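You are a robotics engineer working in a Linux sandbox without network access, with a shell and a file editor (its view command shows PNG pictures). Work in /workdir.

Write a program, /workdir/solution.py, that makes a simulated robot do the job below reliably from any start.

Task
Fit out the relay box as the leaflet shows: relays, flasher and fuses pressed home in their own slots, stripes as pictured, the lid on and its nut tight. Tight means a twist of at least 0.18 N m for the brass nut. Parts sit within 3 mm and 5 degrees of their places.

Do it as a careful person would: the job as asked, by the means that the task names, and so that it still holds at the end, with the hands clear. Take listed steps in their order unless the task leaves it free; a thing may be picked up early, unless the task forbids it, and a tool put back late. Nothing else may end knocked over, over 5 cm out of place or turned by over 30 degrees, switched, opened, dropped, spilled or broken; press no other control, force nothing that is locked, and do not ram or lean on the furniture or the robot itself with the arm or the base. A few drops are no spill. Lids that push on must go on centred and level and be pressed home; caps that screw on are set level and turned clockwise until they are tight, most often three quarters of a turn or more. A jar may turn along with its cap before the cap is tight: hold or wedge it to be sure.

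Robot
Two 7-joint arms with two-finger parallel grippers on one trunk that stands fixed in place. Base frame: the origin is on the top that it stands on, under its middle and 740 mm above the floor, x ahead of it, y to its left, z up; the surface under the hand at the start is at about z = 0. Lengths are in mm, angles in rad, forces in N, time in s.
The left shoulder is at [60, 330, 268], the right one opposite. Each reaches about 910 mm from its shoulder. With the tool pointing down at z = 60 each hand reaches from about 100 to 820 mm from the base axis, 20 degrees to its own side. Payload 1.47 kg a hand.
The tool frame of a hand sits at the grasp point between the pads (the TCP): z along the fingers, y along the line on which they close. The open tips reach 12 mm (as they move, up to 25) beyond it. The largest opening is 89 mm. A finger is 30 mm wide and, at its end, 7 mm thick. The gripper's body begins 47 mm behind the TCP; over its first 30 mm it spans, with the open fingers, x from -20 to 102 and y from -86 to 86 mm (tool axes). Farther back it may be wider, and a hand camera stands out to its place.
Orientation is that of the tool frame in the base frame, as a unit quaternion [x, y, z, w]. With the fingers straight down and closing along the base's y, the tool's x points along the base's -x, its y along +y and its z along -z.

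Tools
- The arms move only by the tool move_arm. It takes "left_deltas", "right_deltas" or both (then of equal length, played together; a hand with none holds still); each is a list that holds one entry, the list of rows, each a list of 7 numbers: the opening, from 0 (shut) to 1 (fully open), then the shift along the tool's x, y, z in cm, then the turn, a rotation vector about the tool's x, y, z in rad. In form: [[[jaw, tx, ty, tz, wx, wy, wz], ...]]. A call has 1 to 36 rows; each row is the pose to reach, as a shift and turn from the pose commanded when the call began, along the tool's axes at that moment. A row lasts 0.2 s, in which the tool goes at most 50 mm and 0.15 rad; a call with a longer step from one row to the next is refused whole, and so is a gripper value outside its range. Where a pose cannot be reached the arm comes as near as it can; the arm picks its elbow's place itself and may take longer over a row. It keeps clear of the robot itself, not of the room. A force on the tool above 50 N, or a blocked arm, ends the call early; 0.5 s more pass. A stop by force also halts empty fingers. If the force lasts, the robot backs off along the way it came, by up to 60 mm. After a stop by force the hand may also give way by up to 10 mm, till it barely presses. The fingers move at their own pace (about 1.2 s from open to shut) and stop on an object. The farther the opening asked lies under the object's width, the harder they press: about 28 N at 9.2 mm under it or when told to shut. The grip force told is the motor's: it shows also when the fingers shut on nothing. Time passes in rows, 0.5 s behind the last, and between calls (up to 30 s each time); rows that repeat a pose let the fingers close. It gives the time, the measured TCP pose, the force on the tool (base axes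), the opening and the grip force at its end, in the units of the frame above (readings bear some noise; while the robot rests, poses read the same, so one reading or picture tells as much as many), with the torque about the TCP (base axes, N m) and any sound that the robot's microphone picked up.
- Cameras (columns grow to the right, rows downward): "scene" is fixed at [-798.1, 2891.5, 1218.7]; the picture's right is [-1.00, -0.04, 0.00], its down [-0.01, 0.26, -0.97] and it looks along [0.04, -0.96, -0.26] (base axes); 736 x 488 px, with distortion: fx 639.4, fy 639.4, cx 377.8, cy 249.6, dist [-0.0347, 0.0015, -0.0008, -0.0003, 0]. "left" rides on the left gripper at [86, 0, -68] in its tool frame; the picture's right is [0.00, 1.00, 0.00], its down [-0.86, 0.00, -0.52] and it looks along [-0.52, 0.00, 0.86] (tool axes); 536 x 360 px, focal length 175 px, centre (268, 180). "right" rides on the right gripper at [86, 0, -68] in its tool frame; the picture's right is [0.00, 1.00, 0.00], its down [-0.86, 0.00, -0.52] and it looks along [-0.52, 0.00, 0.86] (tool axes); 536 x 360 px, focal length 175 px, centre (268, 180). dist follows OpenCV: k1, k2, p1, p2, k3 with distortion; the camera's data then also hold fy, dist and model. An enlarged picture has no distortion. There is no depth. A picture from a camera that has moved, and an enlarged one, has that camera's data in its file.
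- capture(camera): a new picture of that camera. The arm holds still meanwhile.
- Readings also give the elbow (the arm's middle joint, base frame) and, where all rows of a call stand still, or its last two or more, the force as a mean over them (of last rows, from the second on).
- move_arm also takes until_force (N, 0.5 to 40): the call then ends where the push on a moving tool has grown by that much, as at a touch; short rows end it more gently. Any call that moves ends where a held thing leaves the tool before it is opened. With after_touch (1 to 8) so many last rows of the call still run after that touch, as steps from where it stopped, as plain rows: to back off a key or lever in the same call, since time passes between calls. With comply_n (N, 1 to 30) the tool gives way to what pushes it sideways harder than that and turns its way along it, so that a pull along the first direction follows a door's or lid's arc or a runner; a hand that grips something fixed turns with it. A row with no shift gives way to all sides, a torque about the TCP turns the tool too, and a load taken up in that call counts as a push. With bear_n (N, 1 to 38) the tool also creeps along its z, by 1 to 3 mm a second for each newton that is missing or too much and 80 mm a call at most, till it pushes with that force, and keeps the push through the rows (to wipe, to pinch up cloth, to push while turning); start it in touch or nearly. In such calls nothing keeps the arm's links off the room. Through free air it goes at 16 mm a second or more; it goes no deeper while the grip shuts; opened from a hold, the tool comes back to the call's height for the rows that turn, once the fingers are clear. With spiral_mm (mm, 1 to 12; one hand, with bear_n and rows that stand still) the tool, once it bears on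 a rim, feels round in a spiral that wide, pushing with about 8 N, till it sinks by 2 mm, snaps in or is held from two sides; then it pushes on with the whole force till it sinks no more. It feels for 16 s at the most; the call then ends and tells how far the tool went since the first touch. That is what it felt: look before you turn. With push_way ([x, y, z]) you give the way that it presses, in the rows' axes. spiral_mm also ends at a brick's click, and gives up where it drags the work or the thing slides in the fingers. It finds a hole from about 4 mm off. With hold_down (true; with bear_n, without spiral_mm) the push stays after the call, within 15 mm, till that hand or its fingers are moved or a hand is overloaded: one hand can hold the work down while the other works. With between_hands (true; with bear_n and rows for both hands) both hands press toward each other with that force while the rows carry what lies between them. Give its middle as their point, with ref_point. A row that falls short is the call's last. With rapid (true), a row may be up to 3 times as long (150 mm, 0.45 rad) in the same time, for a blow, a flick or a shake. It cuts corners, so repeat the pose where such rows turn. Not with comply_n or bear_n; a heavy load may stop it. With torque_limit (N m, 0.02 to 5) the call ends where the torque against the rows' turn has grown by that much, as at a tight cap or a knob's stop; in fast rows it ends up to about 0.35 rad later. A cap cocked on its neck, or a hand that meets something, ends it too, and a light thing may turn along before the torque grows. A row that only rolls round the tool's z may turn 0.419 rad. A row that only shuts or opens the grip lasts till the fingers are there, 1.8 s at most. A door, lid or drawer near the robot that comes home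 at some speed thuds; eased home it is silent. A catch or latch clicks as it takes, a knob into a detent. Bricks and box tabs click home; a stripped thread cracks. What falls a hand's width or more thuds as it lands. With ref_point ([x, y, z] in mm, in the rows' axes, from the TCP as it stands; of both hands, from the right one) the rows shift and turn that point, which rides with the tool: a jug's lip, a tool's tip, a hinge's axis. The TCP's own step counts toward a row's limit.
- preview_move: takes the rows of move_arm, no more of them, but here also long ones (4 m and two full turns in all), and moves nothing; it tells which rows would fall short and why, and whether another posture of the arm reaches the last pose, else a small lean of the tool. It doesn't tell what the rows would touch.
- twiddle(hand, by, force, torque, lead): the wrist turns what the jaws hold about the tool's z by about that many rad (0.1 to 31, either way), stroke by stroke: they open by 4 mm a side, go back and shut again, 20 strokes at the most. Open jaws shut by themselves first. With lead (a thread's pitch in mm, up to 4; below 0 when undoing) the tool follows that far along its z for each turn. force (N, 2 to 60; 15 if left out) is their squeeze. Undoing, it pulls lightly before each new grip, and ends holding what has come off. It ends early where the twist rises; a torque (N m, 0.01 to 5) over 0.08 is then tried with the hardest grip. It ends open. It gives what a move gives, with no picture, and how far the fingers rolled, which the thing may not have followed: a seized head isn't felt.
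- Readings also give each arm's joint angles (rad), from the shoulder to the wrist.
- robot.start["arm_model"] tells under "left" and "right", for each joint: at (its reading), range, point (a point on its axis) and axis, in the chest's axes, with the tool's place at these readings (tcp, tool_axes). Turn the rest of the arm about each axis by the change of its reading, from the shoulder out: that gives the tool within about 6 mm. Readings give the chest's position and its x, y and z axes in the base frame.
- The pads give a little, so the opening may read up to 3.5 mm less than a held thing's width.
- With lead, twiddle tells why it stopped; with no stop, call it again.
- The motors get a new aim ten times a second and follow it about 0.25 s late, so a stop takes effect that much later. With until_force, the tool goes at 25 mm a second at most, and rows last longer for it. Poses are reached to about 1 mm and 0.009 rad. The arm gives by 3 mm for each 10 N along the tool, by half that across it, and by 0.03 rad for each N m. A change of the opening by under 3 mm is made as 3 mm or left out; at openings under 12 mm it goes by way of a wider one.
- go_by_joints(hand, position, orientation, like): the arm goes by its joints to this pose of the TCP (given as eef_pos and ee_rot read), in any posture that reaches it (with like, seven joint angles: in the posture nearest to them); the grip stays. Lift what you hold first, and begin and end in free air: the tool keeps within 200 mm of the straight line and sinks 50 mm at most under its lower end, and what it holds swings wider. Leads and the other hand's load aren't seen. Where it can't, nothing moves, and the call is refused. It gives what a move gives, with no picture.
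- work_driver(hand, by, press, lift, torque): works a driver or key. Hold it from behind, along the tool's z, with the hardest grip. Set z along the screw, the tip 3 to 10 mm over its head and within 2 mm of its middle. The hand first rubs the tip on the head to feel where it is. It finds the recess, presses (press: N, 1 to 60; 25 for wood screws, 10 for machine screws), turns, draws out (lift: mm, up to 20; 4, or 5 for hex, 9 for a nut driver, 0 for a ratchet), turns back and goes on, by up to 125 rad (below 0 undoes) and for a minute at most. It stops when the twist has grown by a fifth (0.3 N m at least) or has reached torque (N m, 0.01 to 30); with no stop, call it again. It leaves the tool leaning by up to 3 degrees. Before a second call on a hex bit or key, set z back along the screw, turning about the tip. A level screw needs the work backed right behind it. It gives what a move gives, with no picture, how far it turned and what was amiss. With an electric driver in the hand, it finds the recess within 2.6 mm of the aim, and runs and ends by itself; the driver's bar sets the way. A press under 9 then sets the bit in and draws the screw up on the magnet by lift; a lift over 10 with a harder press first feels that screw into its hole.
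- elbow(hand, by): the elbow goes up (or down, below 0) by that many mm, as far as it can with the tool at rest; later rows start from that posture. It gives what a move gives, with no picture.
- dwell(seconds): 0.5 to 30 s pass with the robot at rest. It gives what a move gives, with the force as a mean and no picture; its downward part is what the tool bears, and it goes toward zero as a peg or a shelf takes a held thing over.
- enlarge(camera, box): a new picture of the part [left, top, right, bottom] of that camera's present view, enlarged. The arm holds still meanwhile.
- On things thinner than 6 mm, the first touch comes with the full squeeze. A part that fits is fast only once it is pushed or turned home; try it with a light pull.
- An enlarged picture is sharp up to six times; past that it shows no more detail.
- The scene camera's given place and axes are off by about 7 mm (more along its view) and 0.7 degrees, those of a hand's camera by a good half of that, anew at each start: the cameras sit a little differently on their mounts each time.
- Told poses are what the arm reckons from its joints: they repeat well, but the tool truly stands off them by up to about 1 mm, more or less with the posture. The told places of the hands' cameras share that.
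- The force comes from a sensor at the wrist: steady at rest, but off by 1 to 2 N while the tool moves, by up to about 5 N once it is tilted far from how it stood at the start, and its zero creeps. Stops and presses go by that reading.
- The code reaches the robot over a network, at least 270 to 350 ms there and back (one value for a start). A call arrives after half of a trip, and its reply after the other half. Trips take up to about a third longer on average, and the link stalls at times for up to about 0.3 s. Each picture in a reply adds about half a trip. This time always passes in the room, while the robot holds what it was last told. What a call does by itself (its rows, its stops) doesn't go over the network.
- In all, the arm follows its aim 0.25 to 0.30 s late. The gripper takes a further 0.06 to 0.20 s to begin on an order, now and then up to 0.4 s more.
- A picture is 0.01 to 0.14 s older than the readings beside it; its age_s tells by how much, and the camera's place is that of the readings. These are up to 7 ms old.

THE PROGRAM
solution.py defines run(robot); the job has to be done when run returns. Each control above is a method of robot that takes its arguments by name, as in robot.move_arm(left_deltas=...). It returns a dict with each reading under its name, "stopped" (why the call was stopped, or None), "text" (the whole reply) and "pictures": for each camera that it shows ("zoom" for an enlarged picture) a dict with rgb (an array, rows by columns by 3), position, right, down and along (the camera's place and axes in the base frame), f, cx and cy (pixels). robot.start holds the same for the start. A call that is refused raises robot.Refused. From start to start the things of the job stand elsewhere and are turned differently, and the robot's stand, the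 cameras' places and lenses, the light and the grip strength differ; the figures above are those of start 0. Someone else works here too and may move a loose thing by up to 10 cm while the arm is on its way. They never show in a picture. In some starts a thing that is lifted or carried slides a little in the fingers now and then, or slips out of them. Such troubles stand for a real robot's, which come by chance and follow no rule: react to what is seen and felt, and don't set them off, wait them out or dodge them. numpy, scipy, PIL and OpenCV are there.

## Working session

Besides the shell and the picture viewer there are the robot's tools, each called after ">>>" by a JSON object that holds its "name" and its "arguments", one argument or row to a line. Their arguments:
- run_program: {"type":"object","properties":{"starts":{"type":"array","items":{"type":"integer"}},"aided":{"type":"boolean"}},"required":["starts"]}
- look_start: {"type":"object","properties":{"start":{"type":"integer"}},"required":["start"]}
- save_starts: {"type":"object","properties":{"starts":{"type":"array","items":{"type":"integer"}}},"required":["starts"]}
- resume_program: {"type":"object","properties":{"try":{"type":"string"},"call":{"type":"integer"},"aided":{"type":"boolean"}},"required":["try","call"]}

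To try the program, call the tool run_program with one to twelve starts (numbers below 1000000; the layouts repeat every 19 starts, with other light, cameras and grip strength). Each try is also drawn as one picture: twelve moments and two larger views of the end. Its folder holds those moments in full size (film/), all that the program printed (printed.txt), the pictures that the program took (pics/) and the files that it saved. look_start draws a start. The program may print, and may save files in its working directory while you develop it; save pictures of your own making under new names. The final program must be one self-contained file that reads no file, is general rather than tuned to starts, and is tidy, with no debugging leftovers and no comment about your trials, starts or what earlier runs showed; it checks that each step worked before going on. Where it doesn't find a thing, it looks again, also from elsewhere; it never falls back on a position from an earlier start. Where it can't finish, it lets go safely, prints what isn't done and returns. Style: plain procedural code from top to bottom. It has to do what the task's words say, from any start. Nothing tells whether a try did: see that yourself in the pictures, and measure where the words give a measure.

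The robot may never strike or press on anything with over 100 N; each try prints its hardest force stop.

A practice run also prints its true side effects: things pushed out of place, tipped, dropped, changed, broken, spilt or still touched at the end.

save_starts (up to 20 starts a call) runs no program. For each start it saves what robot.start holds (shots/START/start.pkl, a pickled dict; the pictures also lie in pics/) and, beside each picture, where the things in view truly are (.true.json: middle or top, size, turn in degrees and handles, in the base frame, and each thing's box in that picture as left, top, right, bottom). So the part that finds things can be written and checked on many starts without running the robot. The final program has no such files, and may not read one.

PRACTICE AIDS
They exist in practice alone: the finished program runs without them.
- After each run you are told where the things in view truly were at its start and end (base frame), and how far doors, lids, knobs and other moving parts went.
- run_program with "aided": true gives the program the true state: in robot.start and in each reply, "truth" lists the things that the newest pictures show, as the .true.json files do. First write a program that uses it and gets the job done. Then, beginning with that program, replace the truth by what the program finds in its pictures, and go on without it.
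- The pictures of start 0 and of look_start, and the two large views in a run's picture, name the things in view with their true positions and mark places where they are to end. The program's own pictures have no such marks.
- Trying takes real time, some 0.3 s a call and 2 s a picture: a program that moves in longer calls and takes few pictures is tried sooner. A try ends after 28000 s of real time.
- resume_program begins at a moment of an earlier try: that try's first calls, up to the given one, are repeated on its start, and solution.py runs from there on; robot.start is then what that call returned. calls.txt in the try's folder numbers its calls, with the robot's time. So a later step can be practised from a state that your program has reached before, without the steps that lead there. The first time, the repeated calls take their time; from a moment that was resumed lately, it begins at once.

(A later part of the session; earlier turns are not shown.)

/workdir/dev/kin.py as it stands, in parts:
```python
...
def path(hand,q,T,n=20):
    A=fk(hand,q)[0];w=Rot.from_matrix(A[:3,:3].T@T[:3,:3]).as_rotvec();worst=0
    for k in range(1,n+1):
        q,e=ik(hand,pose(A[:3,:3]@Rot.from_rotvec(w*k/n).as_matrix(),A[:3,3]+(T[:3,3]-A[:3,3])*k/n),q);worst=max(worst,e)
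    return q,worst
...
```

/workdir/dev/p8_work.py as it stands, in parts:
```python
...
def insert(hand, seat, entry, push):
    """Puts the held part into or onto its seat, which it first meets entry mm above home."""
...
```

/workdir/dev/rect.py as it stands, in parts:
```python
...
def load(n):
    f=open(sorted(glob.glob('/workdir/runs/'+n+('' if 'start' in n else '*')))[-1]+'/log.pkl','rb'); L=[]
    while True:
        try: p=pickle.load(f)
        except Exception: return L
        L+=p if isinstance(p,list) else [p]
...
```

```bash
cd /workdir && grep -n '#69[0-9]\]\|#70[0-9]\]' runs/029_start43/notes.txt | sed -e 's/  */ /g' | cut -c1-330; ls runs/029_start43 runs/029_start43/film | head -40
```

```text
877:[1207 #691] mv11 l [161.6 127.9 168.4] l1 c120 F [0.1, -0.3, 0.6] w 60.4 g 0.0 q 0.5 -1.0 0.5 2.9 0.5 1.2 -0.4 
878:[1207 #692] pic 134 l close_views
879:[1209 #693] mv2 l [204. 53.4 168.7] l0 c120 F [0.2, 0.4, 0.2] w 60.4 g 0.0 q 0.4 -0.6 0.7 2.6 0.4 1.0 -0.3 
880:[1209 #694] pic 135 l close_views
881:[1209 #694] locate red fuse [200. 62. 16.] z[ 0.94 -0.34 -0. ] m0.81 1.4s
882:[1209 #694] locate orange fuse [261. 46. 64.] z[-0.36 -0.07 0.93] m0.36 1.0s
883:[1209 #694] locate nut [180. 70. 13.] z[ 0.88 -0.32 -0.36] m0.21 1.3s
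884:[1209 #694] locate nut [180. 70. 13.] z[ 0.87 -0.33 -0.36] m0.21 1.3s
885:[1209 #694] locate nut [247. 62. 70.] z[ 1. -0.04 -0. ] m0.41 1.5s
886:[1209 #694] locate nut [199. 131. 34.] z[-0. 0.94 0.35] m0.29 1.4s
887:[1209 #694] locate nut [253. 28. 71.] z[-1. -0.01 -0. ] m0.44 1.3s
888:[1209 #694] locate nut [199. 127. 44.] z[0. 0.94 0.34] m0.37 1.0s
889:[1209 #694] *examine red fuse [200. 62. 16.] -> red fuse [200. 62. 16.] z[ 0.94 -0.34 -0. ] m0.81 10.5s
890:[1223 #696] mv7 l [183.1 69.1 115.8] l0 c160 F [0.1, 0.1, 0.4] w 38.4 g 0.1 q 0.3 -0.7 0.9 2.8 0.6 0.9 0.3 
891:[1225 #697] mv1 l [182.7 69. 92.8] l0 c160 F [0.1, 0.7, 0.6] w 38.4 g 0.0 q 0.3 -0.6 0.9 2.8 0.7 0.8 0.3 {'until_force': 8}
892:[1225 #698] pic 136 l pick_up
893:[1230 #699] mv21 l [183.2 67.6 41.5] l0 c160 F [0.0, 0.2, 0.6] w 38.4 g 0.0 q 0.1 -0.4 1.2 2.9 0.7 0.5 0.3 {'until_force': 6}
894:[1232 #700] mv2 l [183. 67.9 37.6] l0 c160 F [0.0, 0.3, 0.7] w 38.4 g 0.1 q 0.1 -0.3 1.2 2.9 0.7 0.5 0.3 {'until_force': 6}
895:[1233 #701] mv1 l [185.5 64.3 42. ] l0 c161 F [-1.8, -6.0, 3.0] w 42.4 g 0.0 q 0.1 -0.3 1.2 2.8 0.7 0.5 0.3 heard: thud stops so far: 1, the hardest at 389 N stopped in row 1 (left hand): the force on the tool passed its limit at 389 N (the readings are from after the stop); the commanded pose is now the measured one
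896:[1239 #702] mv1 l [189.4 63.2 45.5] l1 c161 F [-5.9, -4.1, 10.2] w 39.6 g 0.2 q 0.1 -0.4 1.1 2.8 0.7 0.5 0.3 stops so far: 1, the hardest at 389 N
897:[1239 #702] *TROUBLE in pick_up the fingers missed the red fuse
898:[1240 #703] mv2 l [188.9 68.6 91.2] l1 c162 F [0.2, 0.2, 0.1] w 37.9 g 0.0 q 0.3 -0.6 1.0 2.8 0.7 0.8 0.3 stops so far: 1, the hardest at 389 N
899:[1245 #705] mv15 l [323.6 518.2 339.4] l0 c-150 F [0.2, 0.1, 0.6] w 15.1 g 0.0 q -0.4 -0.5 -0.2 2.2 -0.1 1.5 0.0 stops so far: 1, the hardest at 389 N
900:[1247 #706] mv1 l [319.9 520.3 340.4] l0 c-150 F [0.1, 0.3, 0.3] w 15.1 g 0.1 q -0.4 -0.5 -0.2 2.2 -0.1 1.5 -0.0 {'until_force': 8} stops so far: 1, the hardest at 389 N
901:[1250 #708] mv11 l [161.3 128.3 167.7] l0 c120 F [0.0, 0.2, 0.4] w 60.0 g 0.0 q 0.5 -1.0 0.5 2.9 0.5 1.2 -0.4 stops so far: 1, the hardest at 389 N
902:[1250 #709] pic 137 l close_views
runs/029_start43:
calls.txt
film
film.png
log.pkl
notes.txt
pics
printed.txt
solution.py

runs/029_start43/film:
00_0s.png
01_38s.png
02_96s.png
03_175s.png
04_260s.png
05_370s.png
06_509s.png
07_704s.png
08_913s.png
09_1130s.png
10_1323s.png
11_1484s.png
```

```bash
cd /workdir && cat dev/sheet.py dev/off.py | head -90; python3 dev/sheet.py 029_start43 134,135,136,137,138 3 0.9
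```

```text
import sys,pickle,cv2,numpy as np,glob
d=sorted(glob.glob('/workdir/runs/'+sys.argv[1]+('' if 'start' in sys.argv[1] else '*')))[-1]
sys.path.insert(0,'/workdir/dev');from rect import load;L=load(sys.argv[1])
sel=sys.argv[2] if len(sys.argv)>2 else ':'
idx=eval('list(range(len(L)))['+sel+']') if ':' in sel else [int(x) for x in sel.split(',')]
cols=int(sys.argv[3]) if len(sys.argv)>3 else 3
sc=float(sys.argv[4]) if len(sys.argv)>4 else 1
ims=[]
for i in idx:
    im=cv2.resize(L[i]['rgb'][...,::-1],(int(536*sc),int(360*sc)),interpolation=cv2.INTER_CUBIC if sc>1 else cv2.INTER_AREA).copy()
    cv2.putText(im,f"{i} {L[i]['name']}",(4,14),0,.5,(0,255,255),1);ims.append(im)
while len(ims)%cols: ims.append(ims[0]*0)
cv2.imwrite('/workdir/v/a.png',np.vstack([np.hstack(ims[i:i+cols]) for i in range(0,len(ims),cols)]))
print(len(L))
import sys,pickle,time,glob;sys.path.insert(0,'/workdir/dev')
from rect import load,rect,gam
for f in sorted(glob.glob('/workdir/dev/p[0-9]_*.py')): exec(open(f).read())
np.set_printoptions(precision=2, suppress=True, linewidth=170)
def brief(T): return '%s %s' % (np.round(T[:3, 3], 1), np.round(Rotation.from_matrix(T[:3, :3]).as_rotvec(degrees=True), 1))
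def draw(view,shape,T,sc=1.5,col=(0,255,0),g=1):
    im=cv2.resize(gam(view['rgb'],g)[...,::-1],None,fx=sc,fy=sc,interpolation=cv2.INTER_CUBIC).copy()
    for sh,TT in (zip(shape,T) if isinstance(shape,list) else [(shape,T)]):
        for u in outline(view,sh,TT)[1]: cv2.circle(im,tuple(np.rint(((u+.5)*sc-.5)*8).astype(int)),8,col,-1,cv2.LINE_AA,3)
    return im
def crop(view,shape,T,half=28,size=400,g=.7,dots=True):
    M=inv(camera(view));c=apply(T,(0,0,(shape['height']-shape['pins']*(shape is not LID))/2));u=project(view,M,c);sc=size/2/(half*view['f']/apply(M,c)[2])
    A=np.array([[sc,0,size/2-sc*u[0]],[0,sc,size/2-sc*u[1]]])
    im=cv2.warpAffine(gam(view['rgb'],g)[...,::-1].copy(),A,(size,size),flags=cv2.INTER_CUBIC)
    if dots:
        for p in outline(view,shape,T)[1]: cv2.circle(im,tuple(np.rint((A@[*p,1])*8).astype(int)),8,(0,255,0),-1,cv2.LINE_AA,3)
    return im
def sheet(ims,cols=3):
    ims=list(ims)
    while len(ims)%cols: ims.append(ims[0]*0)
    cv2.imwrite('/workdir/v/a.png',np.vstack([np.hstack(ims[i:i+cols]) for i in range(0,len(ims),cols)]))
def views_of(run):
    L=load(run)
    V=[dict(make_view(p,p['hand']),name=p['name'],truth=p['truth'],tcp=p['tcp'],width=p['width'],state=p.get('state')) for p in L]
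    for v in V: v['hide']=[b for h in HANDS for b in placed(v['tcp'][h],gripper(v['width'][h])[:-4])]
    return V
def restore(v): S.update(pickle.loads(v['state']))
def setup(run,quiet=False):
    S['mount_error']={h:np.eye(4) for h in HANDS};S['white']={}
    V=views_of(run)
    c=[t for p in V for t in p['truth'] if t['name']=='relay box'][0]['centre']
    for h in HANDS:
        t=time.time()
        B=calibrate(h,[v for v in V if v['hand']==h and v['name'][:4] in ('deck','surv')],shift(c[0],c[1],58))
        X=S['mount_error'][h]
        if not quiet: print(run,h,X[:3,3],np.degrees(rotvec(X)),'box',B[:3,3]-[c[0],c[1],58],round(heading(B),2),round(time.time()-t,1))
    return V,B
def restore(v):
    S.update(pickle.loads(v['state']))
    for p in S['loose']+S['fitted']+[h for h in S['held'].values() if h]: p['shape']=KINDS[p['kind']][0]; p['views']=[]
    S.setdefault('arms',pickle.load(open('/workdir/shots/0/start.pkl','rb'))['arm_model'])
def views(run):
    V=views_of(run)
    for v in V:
        restore(v)
        if v['hand'] in S['boxes']: v['hide']+=fixtures()
        for p in S['fitted']: v['hide']+=placed(p['T'],p['shape']['solid'])
    return V
def partstr(p): return '%s %s z%s m%.2f' % (p['kind'], np.round(place_of(p)), np.round(p['T'][:3, 2], 2), p['merit'])
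227
```

View /workdir/v/a.png

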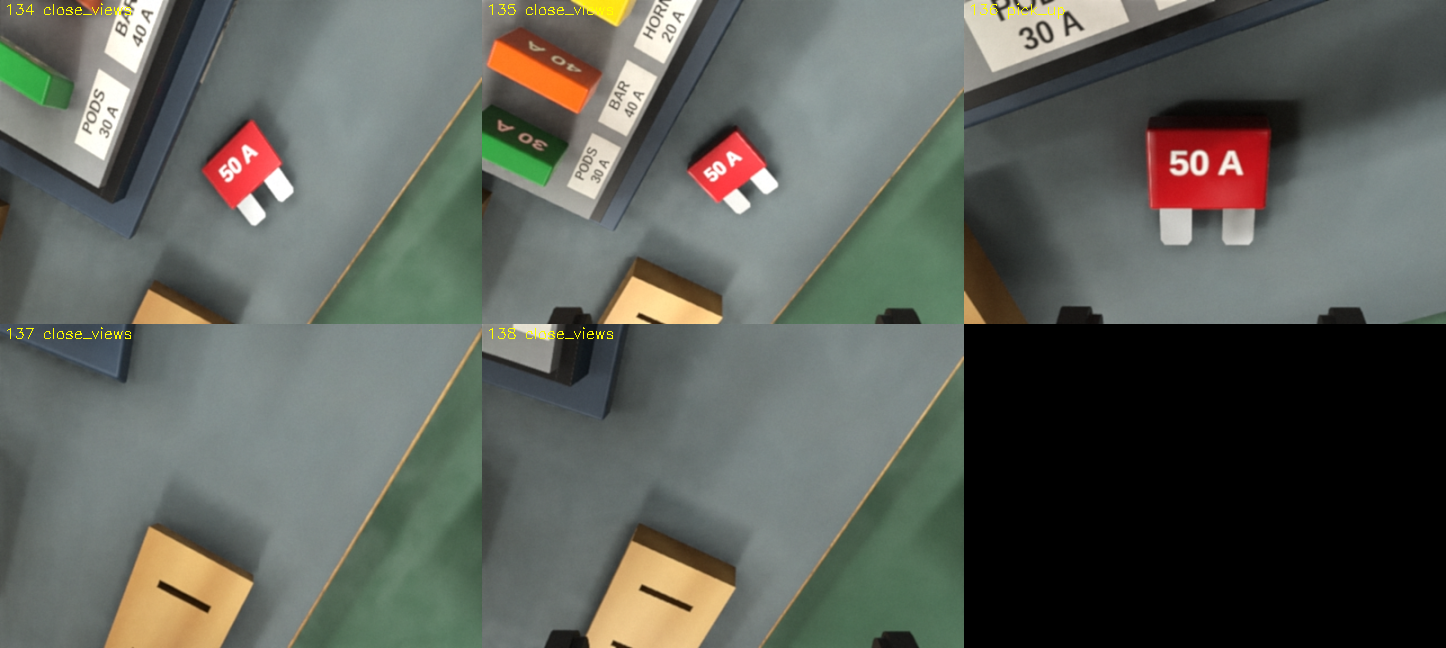

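```bash
cd /workdir && cat > dev/t40.py <<'E'
import sys;sys.path.insert(0,'/workdir/dev')
from rect import load
import numpy as np
L=load(sys.argv[1])
for i in map(int,sys.argv[2].split(',')):
    print(i,L[i]['name'],L[i]['n'])
    for t in L[i]['truth'] or []:
        if len(sys.argv)<4 or any(k in t['name'] for k in sys.argv[3].split(',')): print('   ',t['name'],t.get('centre'),t.get('size'),t.get('turn', t.get('turn_deg')))
E
python3 dev/t40.py 029_start43 136,137,139,141; python3 - <<'E'
import sys;sys.path.insert(0,'/workdir/dev')
from rect import load
L=load('029_start43'); print(L[136]['truth'][0])
E
grep -n '\*' runs/029_start43/notes.txt | sed -e 's/  */ /g' | cut -c1-170 | tail -32
```

```text
136 pick_up 698
    clear lid [307.0, -263.0, 43.0] [198.0, 118.0, 62.0] None
    blade fuse [276.0, 72.0, 63.0] [9.0, 29.0, 34.0] None
    blade fuse [276.0, 43.0, 63.0] [9.0, 29.0, 34.0] None
    blade fuse [276.0, 14.0, 63.0] [9.0, 29.0, 34.0] None
    blade fuse [276.0, -15.0, 63.0] [9.0, 29.0, 34.0] None
    blade fuse [276.0, -44.0, 63.0] [9.0, 29.0, 34.0] None
    blade fuse [194.0, 64.0, 17.0] [9.0, 29.0, 34.0] None
    lamp relay [327.0, 68.0, 66.0] [28.0, 28.0, 37.0] None
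    lamp relay [327.0, 23.0, 66.0] [28.0, 28.0, 37.0] None
    horn relay [327.0, -23.0, 66.0] [28.0, 28.0, 37.0] None
    flasher can [327.0, -69.0, 69.0] [30.0, 30.0, 43.0] None
    wiring board [262.0, 0.0, 15.0] [740.0, 270.0, 30.0] None
    relay box [298.0, 0.0, 69.0] [230.0, 136.0, 114.0] None
    red tape gun [265.0, -475.0, 29.0] [307.0, 125.0, 58.0] None
    wiring leaflet [525.0, -39.0, 133.0] [420.0, 193.0, 265.0] None
    brake cylinder [152.0, 470.0, 23.0] [92.0, 38.0, 46.0] None
137 close_views 709
    clear lid [504.0, -297.0, 49.0] [198.0, 118.0, 62.0] None
    blade fuse [315.0, 23.0, 67.0] [9.0, 29.0, 34.0] None
    blade fuse [321.0, -5.0, 67.0] [9.0, 29.0, 34.0] None
    blade fuse [326.0, -34.0, 67.0] [9.0, 29.0, 34.0] None
    blade fuse [333.0, -62.0, 67.0] [9.0, 29.0, 34.0] None
    blade fuse [339.0, -90.0, 67.0] [9.0, 29.0, 34.0] None
    blade fuse [208.0, 26.0, 5.0] [9.0, 29.0, 34.0] None
    lamp relay [365.0, 30.0, 68.0] [28.0, 28.0, 37.0] None
    lamp relay [374.0, -15.0, 68.0] [28.0, 28.0, 37.0] None
    horn relay [384.0, -60.0, 67.0] [28.0, 28.0, 37.0] None
    flasher can [394.0, -105.0, 70.0] [30.0, 30.0, 43.0] None
    wiring board [284.0, -33.0, 21.0] [740.0, 270.0, 30.0] None
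    relay box [351.0, -43.0, 72.0] [230.0, 136.0, 114.0] None
    red tape gun [265.0, -475.0, 29.0] [307.0, 125.0, 58.0] None
    brake cylinder [152.0, 470.0, 23.0] [92.0, 38.0, 46.0] None
    ignition coil box [252.0, 475.0, 28.0] [110.0, 50.0, 55.0] None
139 survey 714
    clear lid [504.0, -297.0, 49.0] [198.0, 118.0, 62.0] None
    blade fuse [315.0, 23.0, 67.0] [9.0, 29.0, 34.0] None
    blade fuse [321.0, -5.0, 67.0] [9.0, 29.0, 34.0] None
    blade fuse [326.0, -34.0, 67.0] [9.0, 29.0, 34.0] None
    blade fuse [333.0, -62.0, 67.0] [9.0, 29.0, 34.0] None
    blade fuse [339.0, -90.0, 67.0] [9.0, 29.0, 34.0] None
    blade fuse [208.0, 26.0, 5.0] [9.0, 29.0, 34.0] None
    lamp relay [365.0, 30.0, 68.0] [28.0, 28.0, 37.0] None
    lamp relay [374.0, -15.0, 68.0] [28.0, 28.0, 37.0] None
    horn relay [384.0, -60.0, 67.0] [28.0, 28.0, 37.0] None
    flasher can [394.0, -105.0, 70.0] [30.0, 30.0, 43.0] None
    red tape gun [265.0, -475.0, 29.0] [307.0, 125.0, 58.0] None
    ignition coil box [252.0, 475.0, 28.0] [110.0, 50.0, 55.0] None
    brake cylinder [152.0, 470.0, 23.0] [92.0, 38.0, 46.0] None
    wiring board [284.0, -33.0, 21.0] [740.0, 270.0, 30.0] None
    relay box [351.0, -43.0, 72.0] [230.0, 136.0, 114.0] None
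141 survey 716
    clear lid [504.0, -297.0, 49.0] [198.0, 118.0, 62.0] None
    blade fuse [315.0, 23.0, 67.0] [9.0, 29.0, 34.0] None
    blade fuse [321.0, -5.0, 67.0] [9.0, 29.0, 34.0] None
    blade fuse [326.0, -34.0, 67.0] [9.0, 29.0, 34.0] None
    blade fuse [333.0, -62.0, 67.0] [9.0, 29.0, 34.0] None
    blade fuse [339.0, -90.0, 67.0] [9.0, 29.0, 34.0] None
    blade fuse [208.0, 26.0, 5.0] [9.0, 29.0, 34.0] None
    lamp relay [365.0, 30.0, 68.0] [28.0, 28.0, 37.0] None
    lamp relay [374.0, -15.0, 68.0] [28.0, 28.0, 37.0] None
    horn relay [384.0, -60.0, 67.0] [28.0, 28.0, 37.0] None
    flasher can [394.0, -105.0, 70.0] [30.0, 30.0, 43.0] None
    red tape gun [265.0, -475.0, 29.0] [307.0, 125.0, 58.0] None
    ignition coil box [252.0, 475.0, 28.0] [110.0, 50.0, 55.0] None
    brake cylinder [152.0, 470.0, 23.0] [92.0, 38.0, 46.0] None
    wiring board [284.0, -33.0, 21.0] [740.0, 270.0, 30.0] None
    relay box [351.0, -43.0, 72.0] [230.0, 136.0, 114.0] None
{'name': 'clear lid', 'centre': [307.0, -263.0, 43.0], 'size': [198.0, 118.0, 62.0], 'yaw': -90.0, 'tilt': 0, 'foot_top_z': [12.0, 74.0]}
874:[1198 #686] *STEP fitting the red fuse
889:[1209 #694] *examine red fuse [200. 62. 16.] -> red fuse [200. 62. 16.] z[ 0.94 -0.34 -0. ] m0.81 10.5s
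897:[1239 #702] *TROUBLE in pick_up the fingers missed the red fuse
906:[1252 #711] *examine red fuse [200. 62. 16.] -> None 1.5s
914:[1257 #719] *survey left ((-40, 290, 300), 90, 15) 0.9s 
925:[1270 #729] *survey right ((-40, 290, 300), 90, 15) 0.2s 
936:[1281 #739] *survey left ((-110, 170, 300), 170, 15) 0.9s 
947:[1292 #749] *survey right ((-110, 170, 300), 170, 15) 0.2s 
959:[1306 #760] *survey left ((20, 120, 260), 45, 25) 1.2s 
972:[1324 #772] *survey right ((20, 120, 260), 45, 25) 0.5s 
983:[1342 #782] *survey left ((55, 230, 370), 25, 17) 0.2s 
994:[1358 #792] *survey right ((55, 230, 370), 25, 17) 0.5s 
1006:[1372 #803] *survey left ((-40, 290, 300), 90, 15) 0.8s 
1017:[1385 #813] *survey right ((-40, 290, 300), 90, 15) 0.2s 
1028:[1396 #823] *survey left ((-110, 170, 300), 170, 15) 1.0s 
1039:[1407 #833] *survey right ((-110, 170, 300), 170, 15) 0.2s 
1051:[1421 #844] *survey left ((20, 120, 260), 45, 25) 1.3s 
1064:[1440 #856] *survey right ((20, 120, 260), 45, 25) 0.6s 
1075:[1457 #866] *survey left ((55, 230, 370), 25, 17) 0.2s 
1086:[1474 #876] *survey right ((55, 230, 370), 25, 17) 0.5s 
1089:[1474 #876] *TROUBLE in fit_plug the red fuse is nowhere to be seen
1092:[1484 #879] *TROUBLE in fit_plug the red fuse is nowhere to be seen
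1093:[1484 #879] *TROUBLE in fit_plug the red fuse is nowhere to be seen
1094:[1484 #879] *TROUBLE in fit_plug the red fuse is nowhere to be seen
1095:[1484 #879] *TROUBLE in fit_plug the red fuse is nowhere to be seen
1096:[1484 #879] *TROUBLE in fit_plug the red fuse is nowhere to be seen
1097:[1484 #879] *TROUBLE in fit_plug the red fuse is nowhere to be seen
1098:[1484 #879] *TROUBLE in fit_plug the red fuse is nowhere to be seen
1099:[1484 #879] *TROUBLE in fit_plug the red fuse is nowhere to be seen
1100:[1484 #879] *TROUBLE in persist fitting the red fuse went wrong every time
1101:[1484 #879] *STEP clearing the hands
1102:[1484 #879] *END 288 MB cpu 250
```

View /workdir/runs/029_start43/film.png

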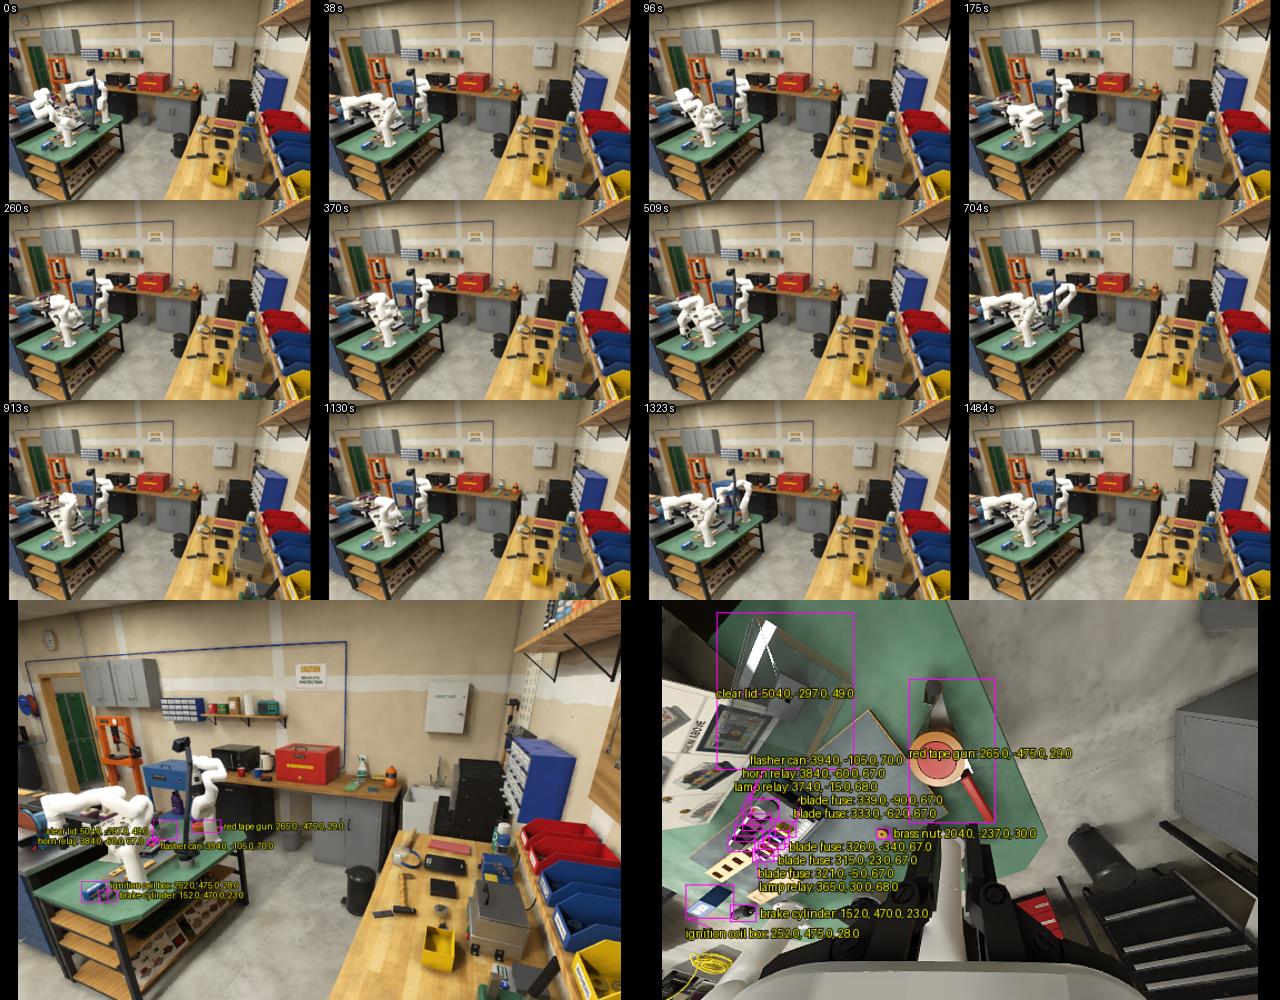

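```bash
cd /workdir && sed -n '696,703p' runs/029_start43/calls.txt | cut -c1-200; grep -n '\*' runs/029_start51/notes.txt | sed -e 's/  */ /g' | cut -c1-150 | sed -n '38,62p'; awk -F'[#\\]]' '$2>=556 && $2<=593' runs/029_start51/notes.txt | sed -e 's/  */ /g' -e 's/ q [-0-9. ]*/ /' | cut -c1-210
```

```text
696 1223.1 s move_arm
697 1224.9 s move_arm
698 1225.2 s enlarge
699 1230.5 s move_arm
700 1231.8 s move_arm
701 1233.0 s move_arm
702 1238.9 s move_arm
703 1240.1 s move_arm
455:[601 #325] *STEP fitting the orange fuse
466:[611 #332] *examine orange fuse [431. 299. 16.] -> orange fuse [431. 299. 16.] z[ 0.02 -1. 0. ] m0.86 5.2s
475:[634 #341] *picked orange fuse l pass cost 2.4 w29 gap4.5 [431.4 316.7 37.8] l0 c-89
523:[687 #381] *inserted snaps 6
534:[700 #391] *top 0.8 snaps 6
535:[700 #391] *STEP fitting the yellow fuse
549:[710 #398] *examine yellow fuse [288. 220. 16.] -> yellow fuse [289. 219. 16.] z[ 0.77 0.63 -0. ] m0.90 10.4s
558:[738 #407] *picked yellow fuse l lay cost 3.6 w29 gap4.5 [298.4 226.2 38.4] l0 c-141
576:[772 #423] *examine yellow fuse [197. 16. 18.] -> yellow fuse [197. 18. 16.] z[-0.87 0.49 0. ] m0.93 4.6s
585:[794 #432] *picked yellow fuse l pass cost 2.3 w29 gap4.5 [211.9 8. 37.6] l0 c150
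634:[852 #473] *inserted snaps 7
645:[864 #483] *top 0.5 snaps 7
646:[864 #483] *STEP fitting the blue fuse
661:[874 #490] *examine blue fuse [264. 332. 11.] -> blue fuse [264. 328. 6.] z[0.07 0.08 0.99] m0.62 12.6s
670:[904 #499] *picked red fuse l pass cost 2.4 w29 gap4.5 [313.8 323.1 37.6] l0 c89
689:[927 #513] *examine blue fuse [264. 328. 6.] -> blue fuse [263. 327. 5.] z[0.14 0.13 0.98] m0.69 10.1s
698:[955 #522] *picked blue fuse l lay cost 6.4 w29 gap4.5 [268.5 327.6 33.7] l15 c110
719:[987 #539] *examine blue fuse [423. 226. 25.] -> blue fuse [429. 231. 23.] z[0. 0. 1.] m0.90 7.5s
728:[1012 #548] *picked blue fuse l fit cost 0.3 w9 gap4.5 [428.8 231.4 47.1] l0 c119
765:[1048 #576] *inserted snaps 7
782:[1066 #592] *top -11.5 snaps 7
799:[1086 #608] *top -13.2 snaps 7
817:[1107 #625] *top -13.8 snaps 7
818:[1107 #625] *TROUBLE in fit_plug the blue fuse is not home
834:[1122 #634] *examine blue fuse [324. -63. 69.] -> blue fuse [330. -83. 62.] z[-0.22 0.98 -0. ] m0.86 9.2s
[1024 #556] pic 111 l measure_grip
[1024 #556] deck l [ 0.4 0.2 -0.2] [ 0.1 0.1 -0. ] 0.95
[1024 #557] pic 112 l measure_grip
[1024 #558] pic 113 r measure_grip
[1024 #558] deck r [-2. -0.1 2. ] [0.3 0.2 0. ] 0.85
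[1024 #558] grip err [ -0.6 -1.2 -12.3] mid [ 0.13 0.08 -0.19] rot [0.08 0.02 0.11] score [0.62 0.61 0.56 0.62]
[1024 #558] hover [ 0.4 0.2 -0.2] [ 0.1 0.1 -0. ] deck 0.62
[1027 #559] mv1 l [323.9 -64. 108.4] l0 c0 F [-0.1, 0.8, -0.6] w 8.8 g 28.0 
[1030 #560] mv16 l [324.2 -64.1 93.4] l0 c0 F [0.1, 0.8, 0.1] w 8.8 g 28.1 {'until_force': 5} stopped in row 10 (left hand): the force on the tool changed by as much as was asked; the commanded pose now lies on
[1031 #561] mv1 l [324.4 -64.4 93.3] l0 c0 F [-1.4, 1.9, 6.9] w 8.8 g 28.1 
[1032 #562] mv1 l [324.4 -64.6 93.3] l0 c0 F [-1.9, 2.4, 8.8] w 8.8 g 28.2 
[1033 #563] mv1 l [324.6 -65. 93.6] l0 c0 F [-0.7, 2.2, 9.6] w 8.8 g 27.6 
[1034 #564] mv1 l [324.6 -65.1 93.6] l0 c0 F [-0.3, 1.4, 10.9] w 8.8 g 28.5 
[1035 #565] mv1 l [324.6 -64.6 93.7] l0 c0 F [0.0, 1.0, 0.4] w 8.8 g 28.3 
[1035 #565] pressed 12 height 0.2
[1037 #566] mv16 l [324.8 -65.3 93.7] l0 c0 F [-0.1, 0.8, -0.4] w 8.8 g 27.6 {'until_force': 5} stopped in row 3 (left hand): the force on the tool changed by as much as was asked; the commanded pose now lies o
[1038 #567] mv1 l [324.8 -65.4 93.6] l0 c0 F [-2.0, 2.1, 8.1] w 8.8 g 27.8 
[1039 #568] mv1 l [325.1 -65.8 93.7] l0 c0 F [-1.9, 3.4, 13.0] w 8.8 g 28.1 
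[1040 #569] mv1 l [325.9 -66.4 93.5] l0 c0 F [-2.6, 6.0, 21.4] w 8.8 g 27.8 
[1041 #570] mv1 l [325.9 -66.5 93.4] l1 c0 F [-3.2, 6.1, 25.0] w 8.8 g 27.9 
[1042 #571] mv1 l [325.8 -66.5 93.4] l1 c0 F [-3.4, 6.4, 30.4] w 9.1 g 27.8 
[1043 #572] mv1 l [325.8 -66.2 93.4] l1 c0 F [-2.3, 2.8, 30.3] w 9.1 g 28.1 
[1044 #573] mv1 l [325.8 -66.2 93.3] l1 c0 F [-0.6, 1.6, 29.3] w 9.1 g 27.7 
[1045 #574] mv1 l [325.8 -66.3 93.3] l1 c0 F [-1.3, 2.5, 31.2] w 9.1 g 27.8 
[1046 #575] mv1 l [325.1 -65.1 93.2] l1 c0 F [-0.1, 0.7, -0.5] w 9.1 g 27.9 
[1046 #575] pressed 32 height -0.1
[1048 #576] mv1 l [325.1 -65.3 93.1] l1 c0 F [0.0, 0.6, -0.7] w 14.1 g 0.1 
[1048 #576] *inserted snaps 7
[1049 #577] mv1 l [325.1 -64.7 127.8] l1 c0 F [0.0, 0.9, -1.0] w 14.1 g 0.0 
[1050 #578] mv1 l [324.5 -63.7 127.4] l0 c0 F [-0.1, 0.7, -0.9] w 14.1 g 0.0 
[1052 #579] mv1 l [324.5 -63.8 127.4] l0 c0 F [0.0, 0.8, -0.9] w 0.0 g 22.3 
[1053 #580] mv1 l [324.6 -63.5 117.2] l0 c0 F [0.0, 0.7, -0.7] w 0.0 g 22.7 
[1054 #581] mv16 l [324.8 -64.5 116.3] l0 c0 F [0.0, 0.6, -0.5] w 0.0 g 22.1 {'until_force': 5} stopped in row 4 (left hand): the force on the tool changed by as much as was asked; the commanded pose now lies o
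[1055 #582] mv1 l [325.1 -64.9 116. ] l0 c0 F [-0.7, 0.9, 5.5] w 0.0 g 22.5 
[1056 #583] mv1 l [325.3 -66.9 116.1] l0 c0 F [-2.8, 1.9, 12.9] w 0.0 g 22.2 
[1058 #584] mv1 l [325.3 -68.2 116.1] l1 c0 F [-3.6, 1.7, 19.0] w 0.0 g 22.4 
[1059 #585] mv1 l [325.2 -69. 116. ] l1 c0 F [-2.7, 1.0, 24.7] w 0.0 g 21.8 
[1060 #586] mv1 l [325.2 -73.1 115.7] l2 c0 F [-2.9, -2.7, 28.5] w 0.0 g 22.4 
[1061 #587] mv1 l [325.1 -75.8 115. ] l2 c-0 F [-2.4, -6.2, 31.3] w 0.0 g 22.3 
[1062 #588] mv1 l [324.8 -81.7 113. ] l3 c-0 F [-1.2, -12.8, 30.3] w 0.0 g 22.6 
[1063 #589] mv1 l [325.1 -85.9 109.4] l3 c-0 F [1.2, -18.9, 28.0] w 0.0 g 22.5 
[1064 #590] mv1 l [320.1 -69.6 91.8] l1 c0 F [0.0, 0.5, 2.0] w 5.6 g 0.1 stops so far: 1, the hardest at 134 N stopped in row 1 (left hand): the force on the tool passed its limit at 134 N (the readings are fro
[1065 #591] mv1 l [320.5 -69.4 91.3] l1 c0 F [0.1, 0.4, 2.2] w 0.0 g 20.1 stops so far: 1, the hardest at 134 N
[1066 #592] mv1 l [319.9 -68.8 120.4] l1 c0 F [0.2, 0.8, -0.6] w 0.0 g 17.4 stops so far: 1, the hardest at 134 N
[1066 #592] *top -11.5 snaps 7
[1067 #593] mv1 l [320.1 -69. 126.8] l1 c0 F [0.2, 0.9, -0.8] w 0.0 g 16.9 stops so far: 1, the hardest at 134 N
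```

```bash
cd /workdir && cat dev/p4_find.py; awk -F'[#\\]]' '$2>=484 && $2<=556' runs/029_start51/notes.txt | grep -v ' mv' | sed -e 's/  */ /g' | cut -c1-150
```

```text
# ---------------------------------------------------------------- finding parts

def middle(shape, T):
    return apply(T, (0, 0, shape["height"] / 2))


def place_of(part):
    return middle(part["shape"], part["T"])


def parts_near(point, reach):
    known = S["loose"] + [part for part in S["fitted"] if part["shape"] is not LID]
    return [part for part in known if norm((place_of(part) - point)[:2]) < reach
            and abs(place_of(part)[2] - point[2]) < 30]


def forget(*parts):
    for name in ("loose", "hints"):
        S[name] = [part for part in S[name] if all(part is not gone for gone in parts)]


def doubt(part):
    """Keeps a sighting as no more than a hint of where to look."""
    forget(part)
    S["hints"].append(dict(part, merit=part["merit"] / 2, views=[]))


def weed(but):
    """There are only so many parts of each kind; the least likely sightings of more are doubted."""
    for part in sorted(S["loose"], key=lambda part: part["merit"]):
        known = sum(each["kind"] == part["kind"] for each in S["loose"] + S["fitted"])
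        if part is not but and known > max(1, sum(kind == part["kind"] for kind, _ in PLUGS)):
            doubt(part)


def hsv_of(view):
    balanced = cv2.GaussianBlur(view["rgb"], (0, 0), 0.8) / S["white"][view["hand"]]
    return cv2.cvtColor(balanced.astype("f4"), cv2.COLOR_RGB2HSV)


def paint_match(hsv, paint):
    hue, tolerance, pale, vivid, dark, bright = paint
    h, s, v = np.moveaxis(hsv, -1, 0)
    margins = [(tolerance - np.abs(wrapped(h - hue))) / 6,
               (s - pale) / 0.1, (vivid - s) / 0.06, (v - dark) / 0.12, (bright - v) / 0.12]
    return np.clip(np.min(margins, axis=0) + 0.5, 0, 1).astype("f4")


def paint_map(view, kind):
    cache = view["cache"]
    if kind not in cache:
        hsv = hsv_of(view)
        cache[kind] = paint_match(hsv, KINDS[kind][1])
        if kind == "nut":
            for paint, weight in GLARES:
                cache[kind] = np.maximum(cache[kind], weight * paint_match(hsv, paint))
    return cache[kind]


def paint_share(views, kind, T):
    """How much of the part's body shows its paint, in the view that shows it best."""
    shape, shares = KINDS[kind][0], [0.0]
    points = apply(T, grid(*[(-0.6, 0, 0.6)] * 3) * (*shape["half"], shape["height"] / 2)
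                   + (0, 0, shape["height"] / 2))
    for view in views:
        pixels = project(view, inv(camera(view)), points)
        shown = in_picture(view, pixels) & ~hidden(points, camera(view)[:3, 3], view["hide"])
        if shown.sum() > 8:
            shares.append(sample(paint_map(view, kind), pixels[shown]).mean())
    return max(shares)


def peaks(image, least, radius):
    size = 2 * int(radius) + 1
    return np.argwhere((image > least) & (image == cv2.dilate(image, np.ones((size, size)))))


def patches(view, kind):
    """Places where the view may show a part of this kind."""
    if kind == "lid":
        return handle_places(view)
    radius = 10 * view["f"] / norm(camera(view)[:3, 3] - ground_point(view, BOARD_HEIGHT))
    paint = paint_map(view, kind)
    inner, outer = (cv2.GaussianBlur(paint, (0, 0), k * radius) for k in (0.55, 2.2))
    return [resting_point(view, at[::-1]) for at in peaks(inner - outer, 0.16, radius)]


def hole_places(view, height):
    """Where the view shows small dark holes in a grey face, taken to be at this height."""
    radius = 3.9 * view["f"] / norm(camera(view)[:3, 3] - ground_point(view, height))
    grey = cv2.GaussianBlur(np.log(view["rgb"].mean(2, dtype="f4") + 8), (0, 0), 0.3 * radius)
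    size = int(1.8 * radius + 0.5)
    ring = cv2.circle(np.zeros((2 * size + 1,) * 2, "u1"), (size, size), size, 1)
    depth = cv2.GaussianBlur(cv2.erode(grey, ring) - grey, (0, 0), 0.2 * radius)
    painted = cv2.GaussianBlur(paint_map(view, "lid"), (0, 0), 2 * radius) > 0.3
    return [ground_point(view, height, at[::-1]) for at in peaks(depth * painted, 0.2, 2 * radius)]


def handle_places(view):
    """The lid's handle is about as grey as the board; it is sought by its hole and its outline."""
    T = shift(*ground_point(view, BOARD_HEIGHT + LID["pins"]))
    holes = [hole - (0, 0, 5) for hole in hole_places(view, T[2, 3] + LID["height"])]
    steps = span(min(150, 270 * norm((camera(view) - T)[:3, 3]) / view["f"]), 3)
    offsets = grid(steps, steps, [0])
    view = dict(view, hide=[])
    scores = np.max([sweep([view], LID, T @ turn("z", yaw), offsets, 2.5)
                     for yaw in range(0, 180, 6)], axis=0).reshape(len(steps), -1)
    found = sorted(peaks(scores, 0.25, 8), key=lambda at: -scores[tuple(at)])
    places = [middle(LID, T) + (*steps[at], 0) for at in found[:3]]
    return holes + [place for place in places if all(norm(place - hole) > 14 for hole in holes)]


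def ground_point(view, height, pixel=None):
    """Where the ray through a pixel (else through the picture's middle) meets a level plane."""
    pixel = np.array(view["rgb"].shape[1::-1]) / 2 if pixel is None else pixel
    eye = camera(view)
    ray = eye[:3, :3] @ np.r_[(pixel - view["centre"]) / view["f"], 1]
    return eye[:3, 3] + ray * (height - eye[2, 3]) / min(ray[2], -0.05)


def resting_point(view, pixel):
    """Where the middle of a small part is that shows at a pixel, if it rests on something."""
    for height in sorted({B[2, 3] + half[2] for B, half in fixtures()[:-1]}, reverse=True):
        point = ground_point(view, height + 9, pixel)
        if floor_under(point) > height - 1:
            break
    return point


def corners(blocks):
    return np.concatenate([apply(B, grid(*[(-1, 1)] * 3) * half) for B, half in blocks])


def fixtures():
    """The blocks of all that is fixed, with the stud last."""
    covered = any(part["shape"] is LID for part in S["fitted"])
    cover = placed(LID_SEAT, LID["blocks"]) if covered else []
    return [TABLE, *placed(S["box"], [BOARD, *RACKS, *HOUSING, *cover, *DECK["solid"]])]


def floor_under(point):
    """The height of the highest fixed top under a point."""
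    return max(B[2, 3] + half[2] for B, half in fixtures()[:-1]
               if B is TABLE[0] or (np.abs(apply(inv(B), point)) < half)[:2].all())


def off_pedestals(points):
    """How far points are from the axis of the nearer arm."""
    return norm(np.abs(points[..., :2]) - PEDESTALS[0][0][:2, 3], axis=-1)


def about(point, rotation):
    return shift(*point) @ rotation @ shift(*-point)


def level_pose(shape, T):
    """The pose in which the part would rest squarely on what is under it, if T is near one."""
    centre = middle(shape, T)
    up = np.eye(3)[np.abs(T[2, :3]).argmax()]
    if shape["round"] and not up[2]:
        up = unit(T[2, :3] * (1, 1, 0))
    up = T[:3, :3] @ up * np.sign(T[2, :3] @ up)
    T = about(centre, pose(spin(np.cross(up, (0, 0, 1))))) @ T
    lifts = [floor_under(centre + (dx, dy, 0)) - corners(placed(T, shape[body]))[:, 2].min()
             for body in ("solid", "blocks") for dx, dy in grid((-4, 0, 4), (-4, 0, 4))]
    lift = min(lifts, key=abs)
    return shift(z=lift) @ T if abs(lift) < 6 and up[2] > 0.975 else None


def fit_part(views, kind, T):
    """Fits a part's pose, squarely at rest where the pictures allow that."""
    shape = KINDS[kind][0]
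    T, score = refine(views, shape, T, (4, 4, 4, 10, 10, 10))
    level = level_pose(shape, T)
    if level is not None:
        level, level_score = refine(views, shape, level, (4, 4, 0.1, 0.02, 0.02, 10))
        if level_score > 0.87 * score:
            T, score = level, max(score, level_score) + 0.03
    sunk = floor_under(middle(shape, T)) - middle(shape, T)[2]
    paint = paint_share(views, kind, T)
    merit = score * min(1, 0.4 + paint) * (1 if sunk < 0 else 0.8)
    return {"kind": kind, "shape": shape, "T": T, "merit": merit,
            "views": [dict(view, cache={}) for view in views]}


def ray_offsets(view, point, depths, reach):
    """Shifts along the view's ray through a point, and up to reach beside it."""
    along = np.multiply.outer(depths, unit(point - camera(view)[:3, 3]))
    return (along[:, None] + grid(span(reach, 1.5), span(reach, 1.5), [0])).reshape(-1, 3)


def rough_poses(view, kind, point, reach, rests=None):
    """The likeliest ways for a part to lie near a point, as one view has them."""
    shape, guesses = KINDS[kind][0], []
    depths, reach = (np.arange(-72, 25, 12), 4.5) if shape is LID and not rests else ([0], reach)
    offsets = ray_offsets(view, point, depths, reach)
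    paint = cv2.blur(paint_map(view, kind), (9, 9))
    painted = 0.7 + 0.3 * sample(paint, project(view, inv(camera(view)), point + offsets))
    view = dict(view, hide=[])
    for rest, period in shape["rests"][:rests]:
        turned = []
        for yaw in range(0, period, 5 if shape is LID else 10):
            T = shift(*point) @ turn("z", yaw) @ rest @ shift(z=-shape["height"] / 2)
            scores = sweep([view], shape, T, offsets, 1.2) * painted
            turned.append((scores.max(), shift(*offsets[scores.argmax()]) @ T))
        guesses += sorted(turned, key=lambda guess: -guess[0])[:2]
    return sorted(guesses, key=lambda guess: -guess[0])


def sightings(view, kind, thorough):
    """The parts of a kind that one view may show; unless thorough, plugs are taken to stand."""
    rests = None if thorough or kind.endswith(("fuse", "nut")) else 1
    for point in patches(view, kind):
        x, y, _ = apply(inv(S["box"]), point)
        on_box = abs(x) < 68 and abs(y) < 115
        behind = apply(inv(S["leaflet"]), point)
        if (behind[0] > 0 and abs(behind[1]) < 215 or off_pedestals(point) < 80 or abs(y) > 490
                or hidden(point[None], camera(view)[:3, 3], placed(S["box"], CLUTTER))[0]
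                or not thorough and (on_box or parts_near(point, 12))):
            continue
        rough = rough_poses(view, kind, point, 6, rests)
        if rough[0][0] > 0.3:
            part = max((fit_part([view], kind, T) for T in best(rough, 3)),
                       key=lambda part: part["merit"])
            if part["merit"] > 0.42:
                yield part


def locate(views, kind, point):
    """Finds a part, lying or leaning in any way, that the first view shows near a point."""
    shape, fits = KINDS[kind][0], []
    rough = best(rough_poses(views[0], kind, point, 9), 10)
    offsets = ray_offsets(views[0], point, span(30, 1.5), 1.5)
    for angle in (0, 18):
        tilts = [turn("z", way) @ turn("x", angle) @ turn("z", -way)
                 for way in range(0, 360 if angle else 1, 45)]
        guesses = [slid(views, shape, about(middle(shape, T), tilt) @ T, offsets)
                   for T in rough for tilt in tilts]
        fits += [fit_part(views, kind, T) for T in best(guesses, 5)]
        found = max(fits, key=lambda part: part["merit"])
        if found["merit"] > 0.8:
            break
    return found


def find_leaflet(views):
    offsets = grid(span(60, 4), span(160, 4), [0]) @ S["box"][:3, :3].T
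    guesses = [slid(views, LEAFLET, S["box"] @ shift(150, 0, -DECK_HEIGHT) @ turn("z", yaw),
                    offsets, 3) for yaw in span(9, 1.5)]
    return refine(views, LEAFLET, best(guesses, 1)[0], (5, 5, 1, 0.1, 1, 2), reaches=(4, 3, 2))
[872 #488] pic 99 l close_views
[874 #490] pic 100 l close_views
[874 #490] locate blue fuse [264. 328. 6.] z[0.07 0.08 0.99] m0.62 1.3s
[874 #490] locate blue fuse [284. 383. 45.] z[ 0.02 -0.04 1. ] m0.39 1.2s
[874 #490] locate blue fuse [276. 393. 23.] z[-0.05 0.12 0.99] m0.37 1.3s
[874 #490] locate blue fuse [311. 401. 16.] z[ 0.06 -0.01 1. ] m0.33 1.1s
[874 #490] locate nut [262. 331. 2.] z[ 0.36 -0.93 -0.1 ] m0.46 1.4s
[874 #490] locate nut [267. 331. 21.] z[-0.27 0.89 0.36] m0.35 1.5s
[874 #490] locate nut [260. 287. 24.] z[-1. 0.02 0. ] m0.20 1.8s
[874 #490] locate nut [237. 301. 68.] z[ 0.01 -0.98 -0.18] m0.14 1.4s
[874 #490] locate nut [271. 268. 43.] z[ 0.93 0.01 -0.36] m0.26 1.4s
[874 #490] *examine blue fuse [264. 332. 11.] -> blue fuse [264. 328. 6.] z[0.07 0.08 0.99] m0.62 12.6s
[893 #494] pic 101 l pick_up
[904 #499] *picked red fuse l pass cost 2.4 w29 gap4.5 [313.8 323.1 37.6] l0 c89
[926 #511] pic 102 l close_views
[927 #513] pic 103 l close_views
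[927 #513] locate blue fuse [263. 327. 5.] z[0.14 0.13 0.98] m0.69 1.2s
[927 #513] locate blue fuse [283. 385. 41.] z[-0.01 -0.04 1. ] m0.34 1.0s
[927 #513] locate blue fuse [275. 395. 24.] z[-0. 0. 1.] m0.38 1.1s
[927 #513] locate nut [262. 331. 2.] z[ 0.38 -0.93 -0.03] m0.41 1.4s
[927 #513] locate nut [257. 286. 22.] z[-0.98 0.01 0.19] m0.20 1.8s
[927 #513] locate nut [239. 294. 47.] z[ 0. -1. 0.06] m0.22 1.6s
[927 #513] locate nut [257. 275. 9.] z[-0.91 -0.01 0.41] m0.23 1.6s
[927 #513] *examine blue fuse [264. 328. 6.] -> blue fuse [263. 327. 5.] z[0.14 0.13 0.98] m0.69 10.1s
[944 #517] pic 104 l pick_up
[955 #522] *picked blue fuse l lay cost 6.4 w29 gap4.5 [268.5 327.6 33.7] l15 c110
[982 #534] go_by_joints l [320.5 519.7 340.1] l0 c-150 F [0.0, 0.7, -0.4] w 15.2 g 0.1 q -0.4 -0.5 -0.2 2.2 -0.1 1.5 0.0 {'hand': 'left', 'position': 
[985 #537] pic 105 l close_views
[987 #539] pic 106 l close_views
[987 #539] locate blue fuse [429. 231. 23.] z[0. 0. 1.] m0.90 0.8s
[987 #539] locate orange fuse [369. 160. 41.] z[-0. 0. 1.] m0.30 1.2s
[987 #539] locate nut [393. 182. 70.] z[-0.98 -0. 0.22] m0.19 1.4s
[987 #539] locate nut [381. 280. 38.] z[ 0.84 0.01 -0.55] m0.22 1.1s
[987 #539] locate nut [335. 222. 18.] z[ 0.94 -0.04 -0.33] m0.23 1.3s
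[987 #539] locate nut [382. 288. 24.] z[-1. -0.01 0. ] m0.20 1.4s
[987 #539] *examine blue fuse [423. 226. 25.] -> blue fuse [429. 231. 23.] z[0. 0. 1.] m0.90 7.5s
[1001 #543] pic 107 l pick_up
[1012 #548] *picked blue fuse l fit cost 0.3 w9 gap4.5 [428.8 231.4 47.1] l0 c119
[1019 #552] pic 108 l measure_grip
[1019 #552] deck l [ 0.6 0.3 -0.2] [ 0. 0.1 -0. ] 0.96
[1019 #553] pic 109 l measure_grip
[1019 #554] pic 110 r measure_grip
[1019 #554] deck r [-2. 0. 1.9] [0.3 0.2 0. ] 0.83
[1019 #554] grip err [ -0.5 -0.9 -13. ] mid [ 0.2 0.48 -0.02] rot [-0.02 -0.34 0.12] score [0.62 0.59 0.6 0.59]
[1024 #556] pic 111 l measure_grip
[1024 #556] deck l [ 0.4 0.2 -0.2] [ 0.1 0.1 -0. ] 0.95
```

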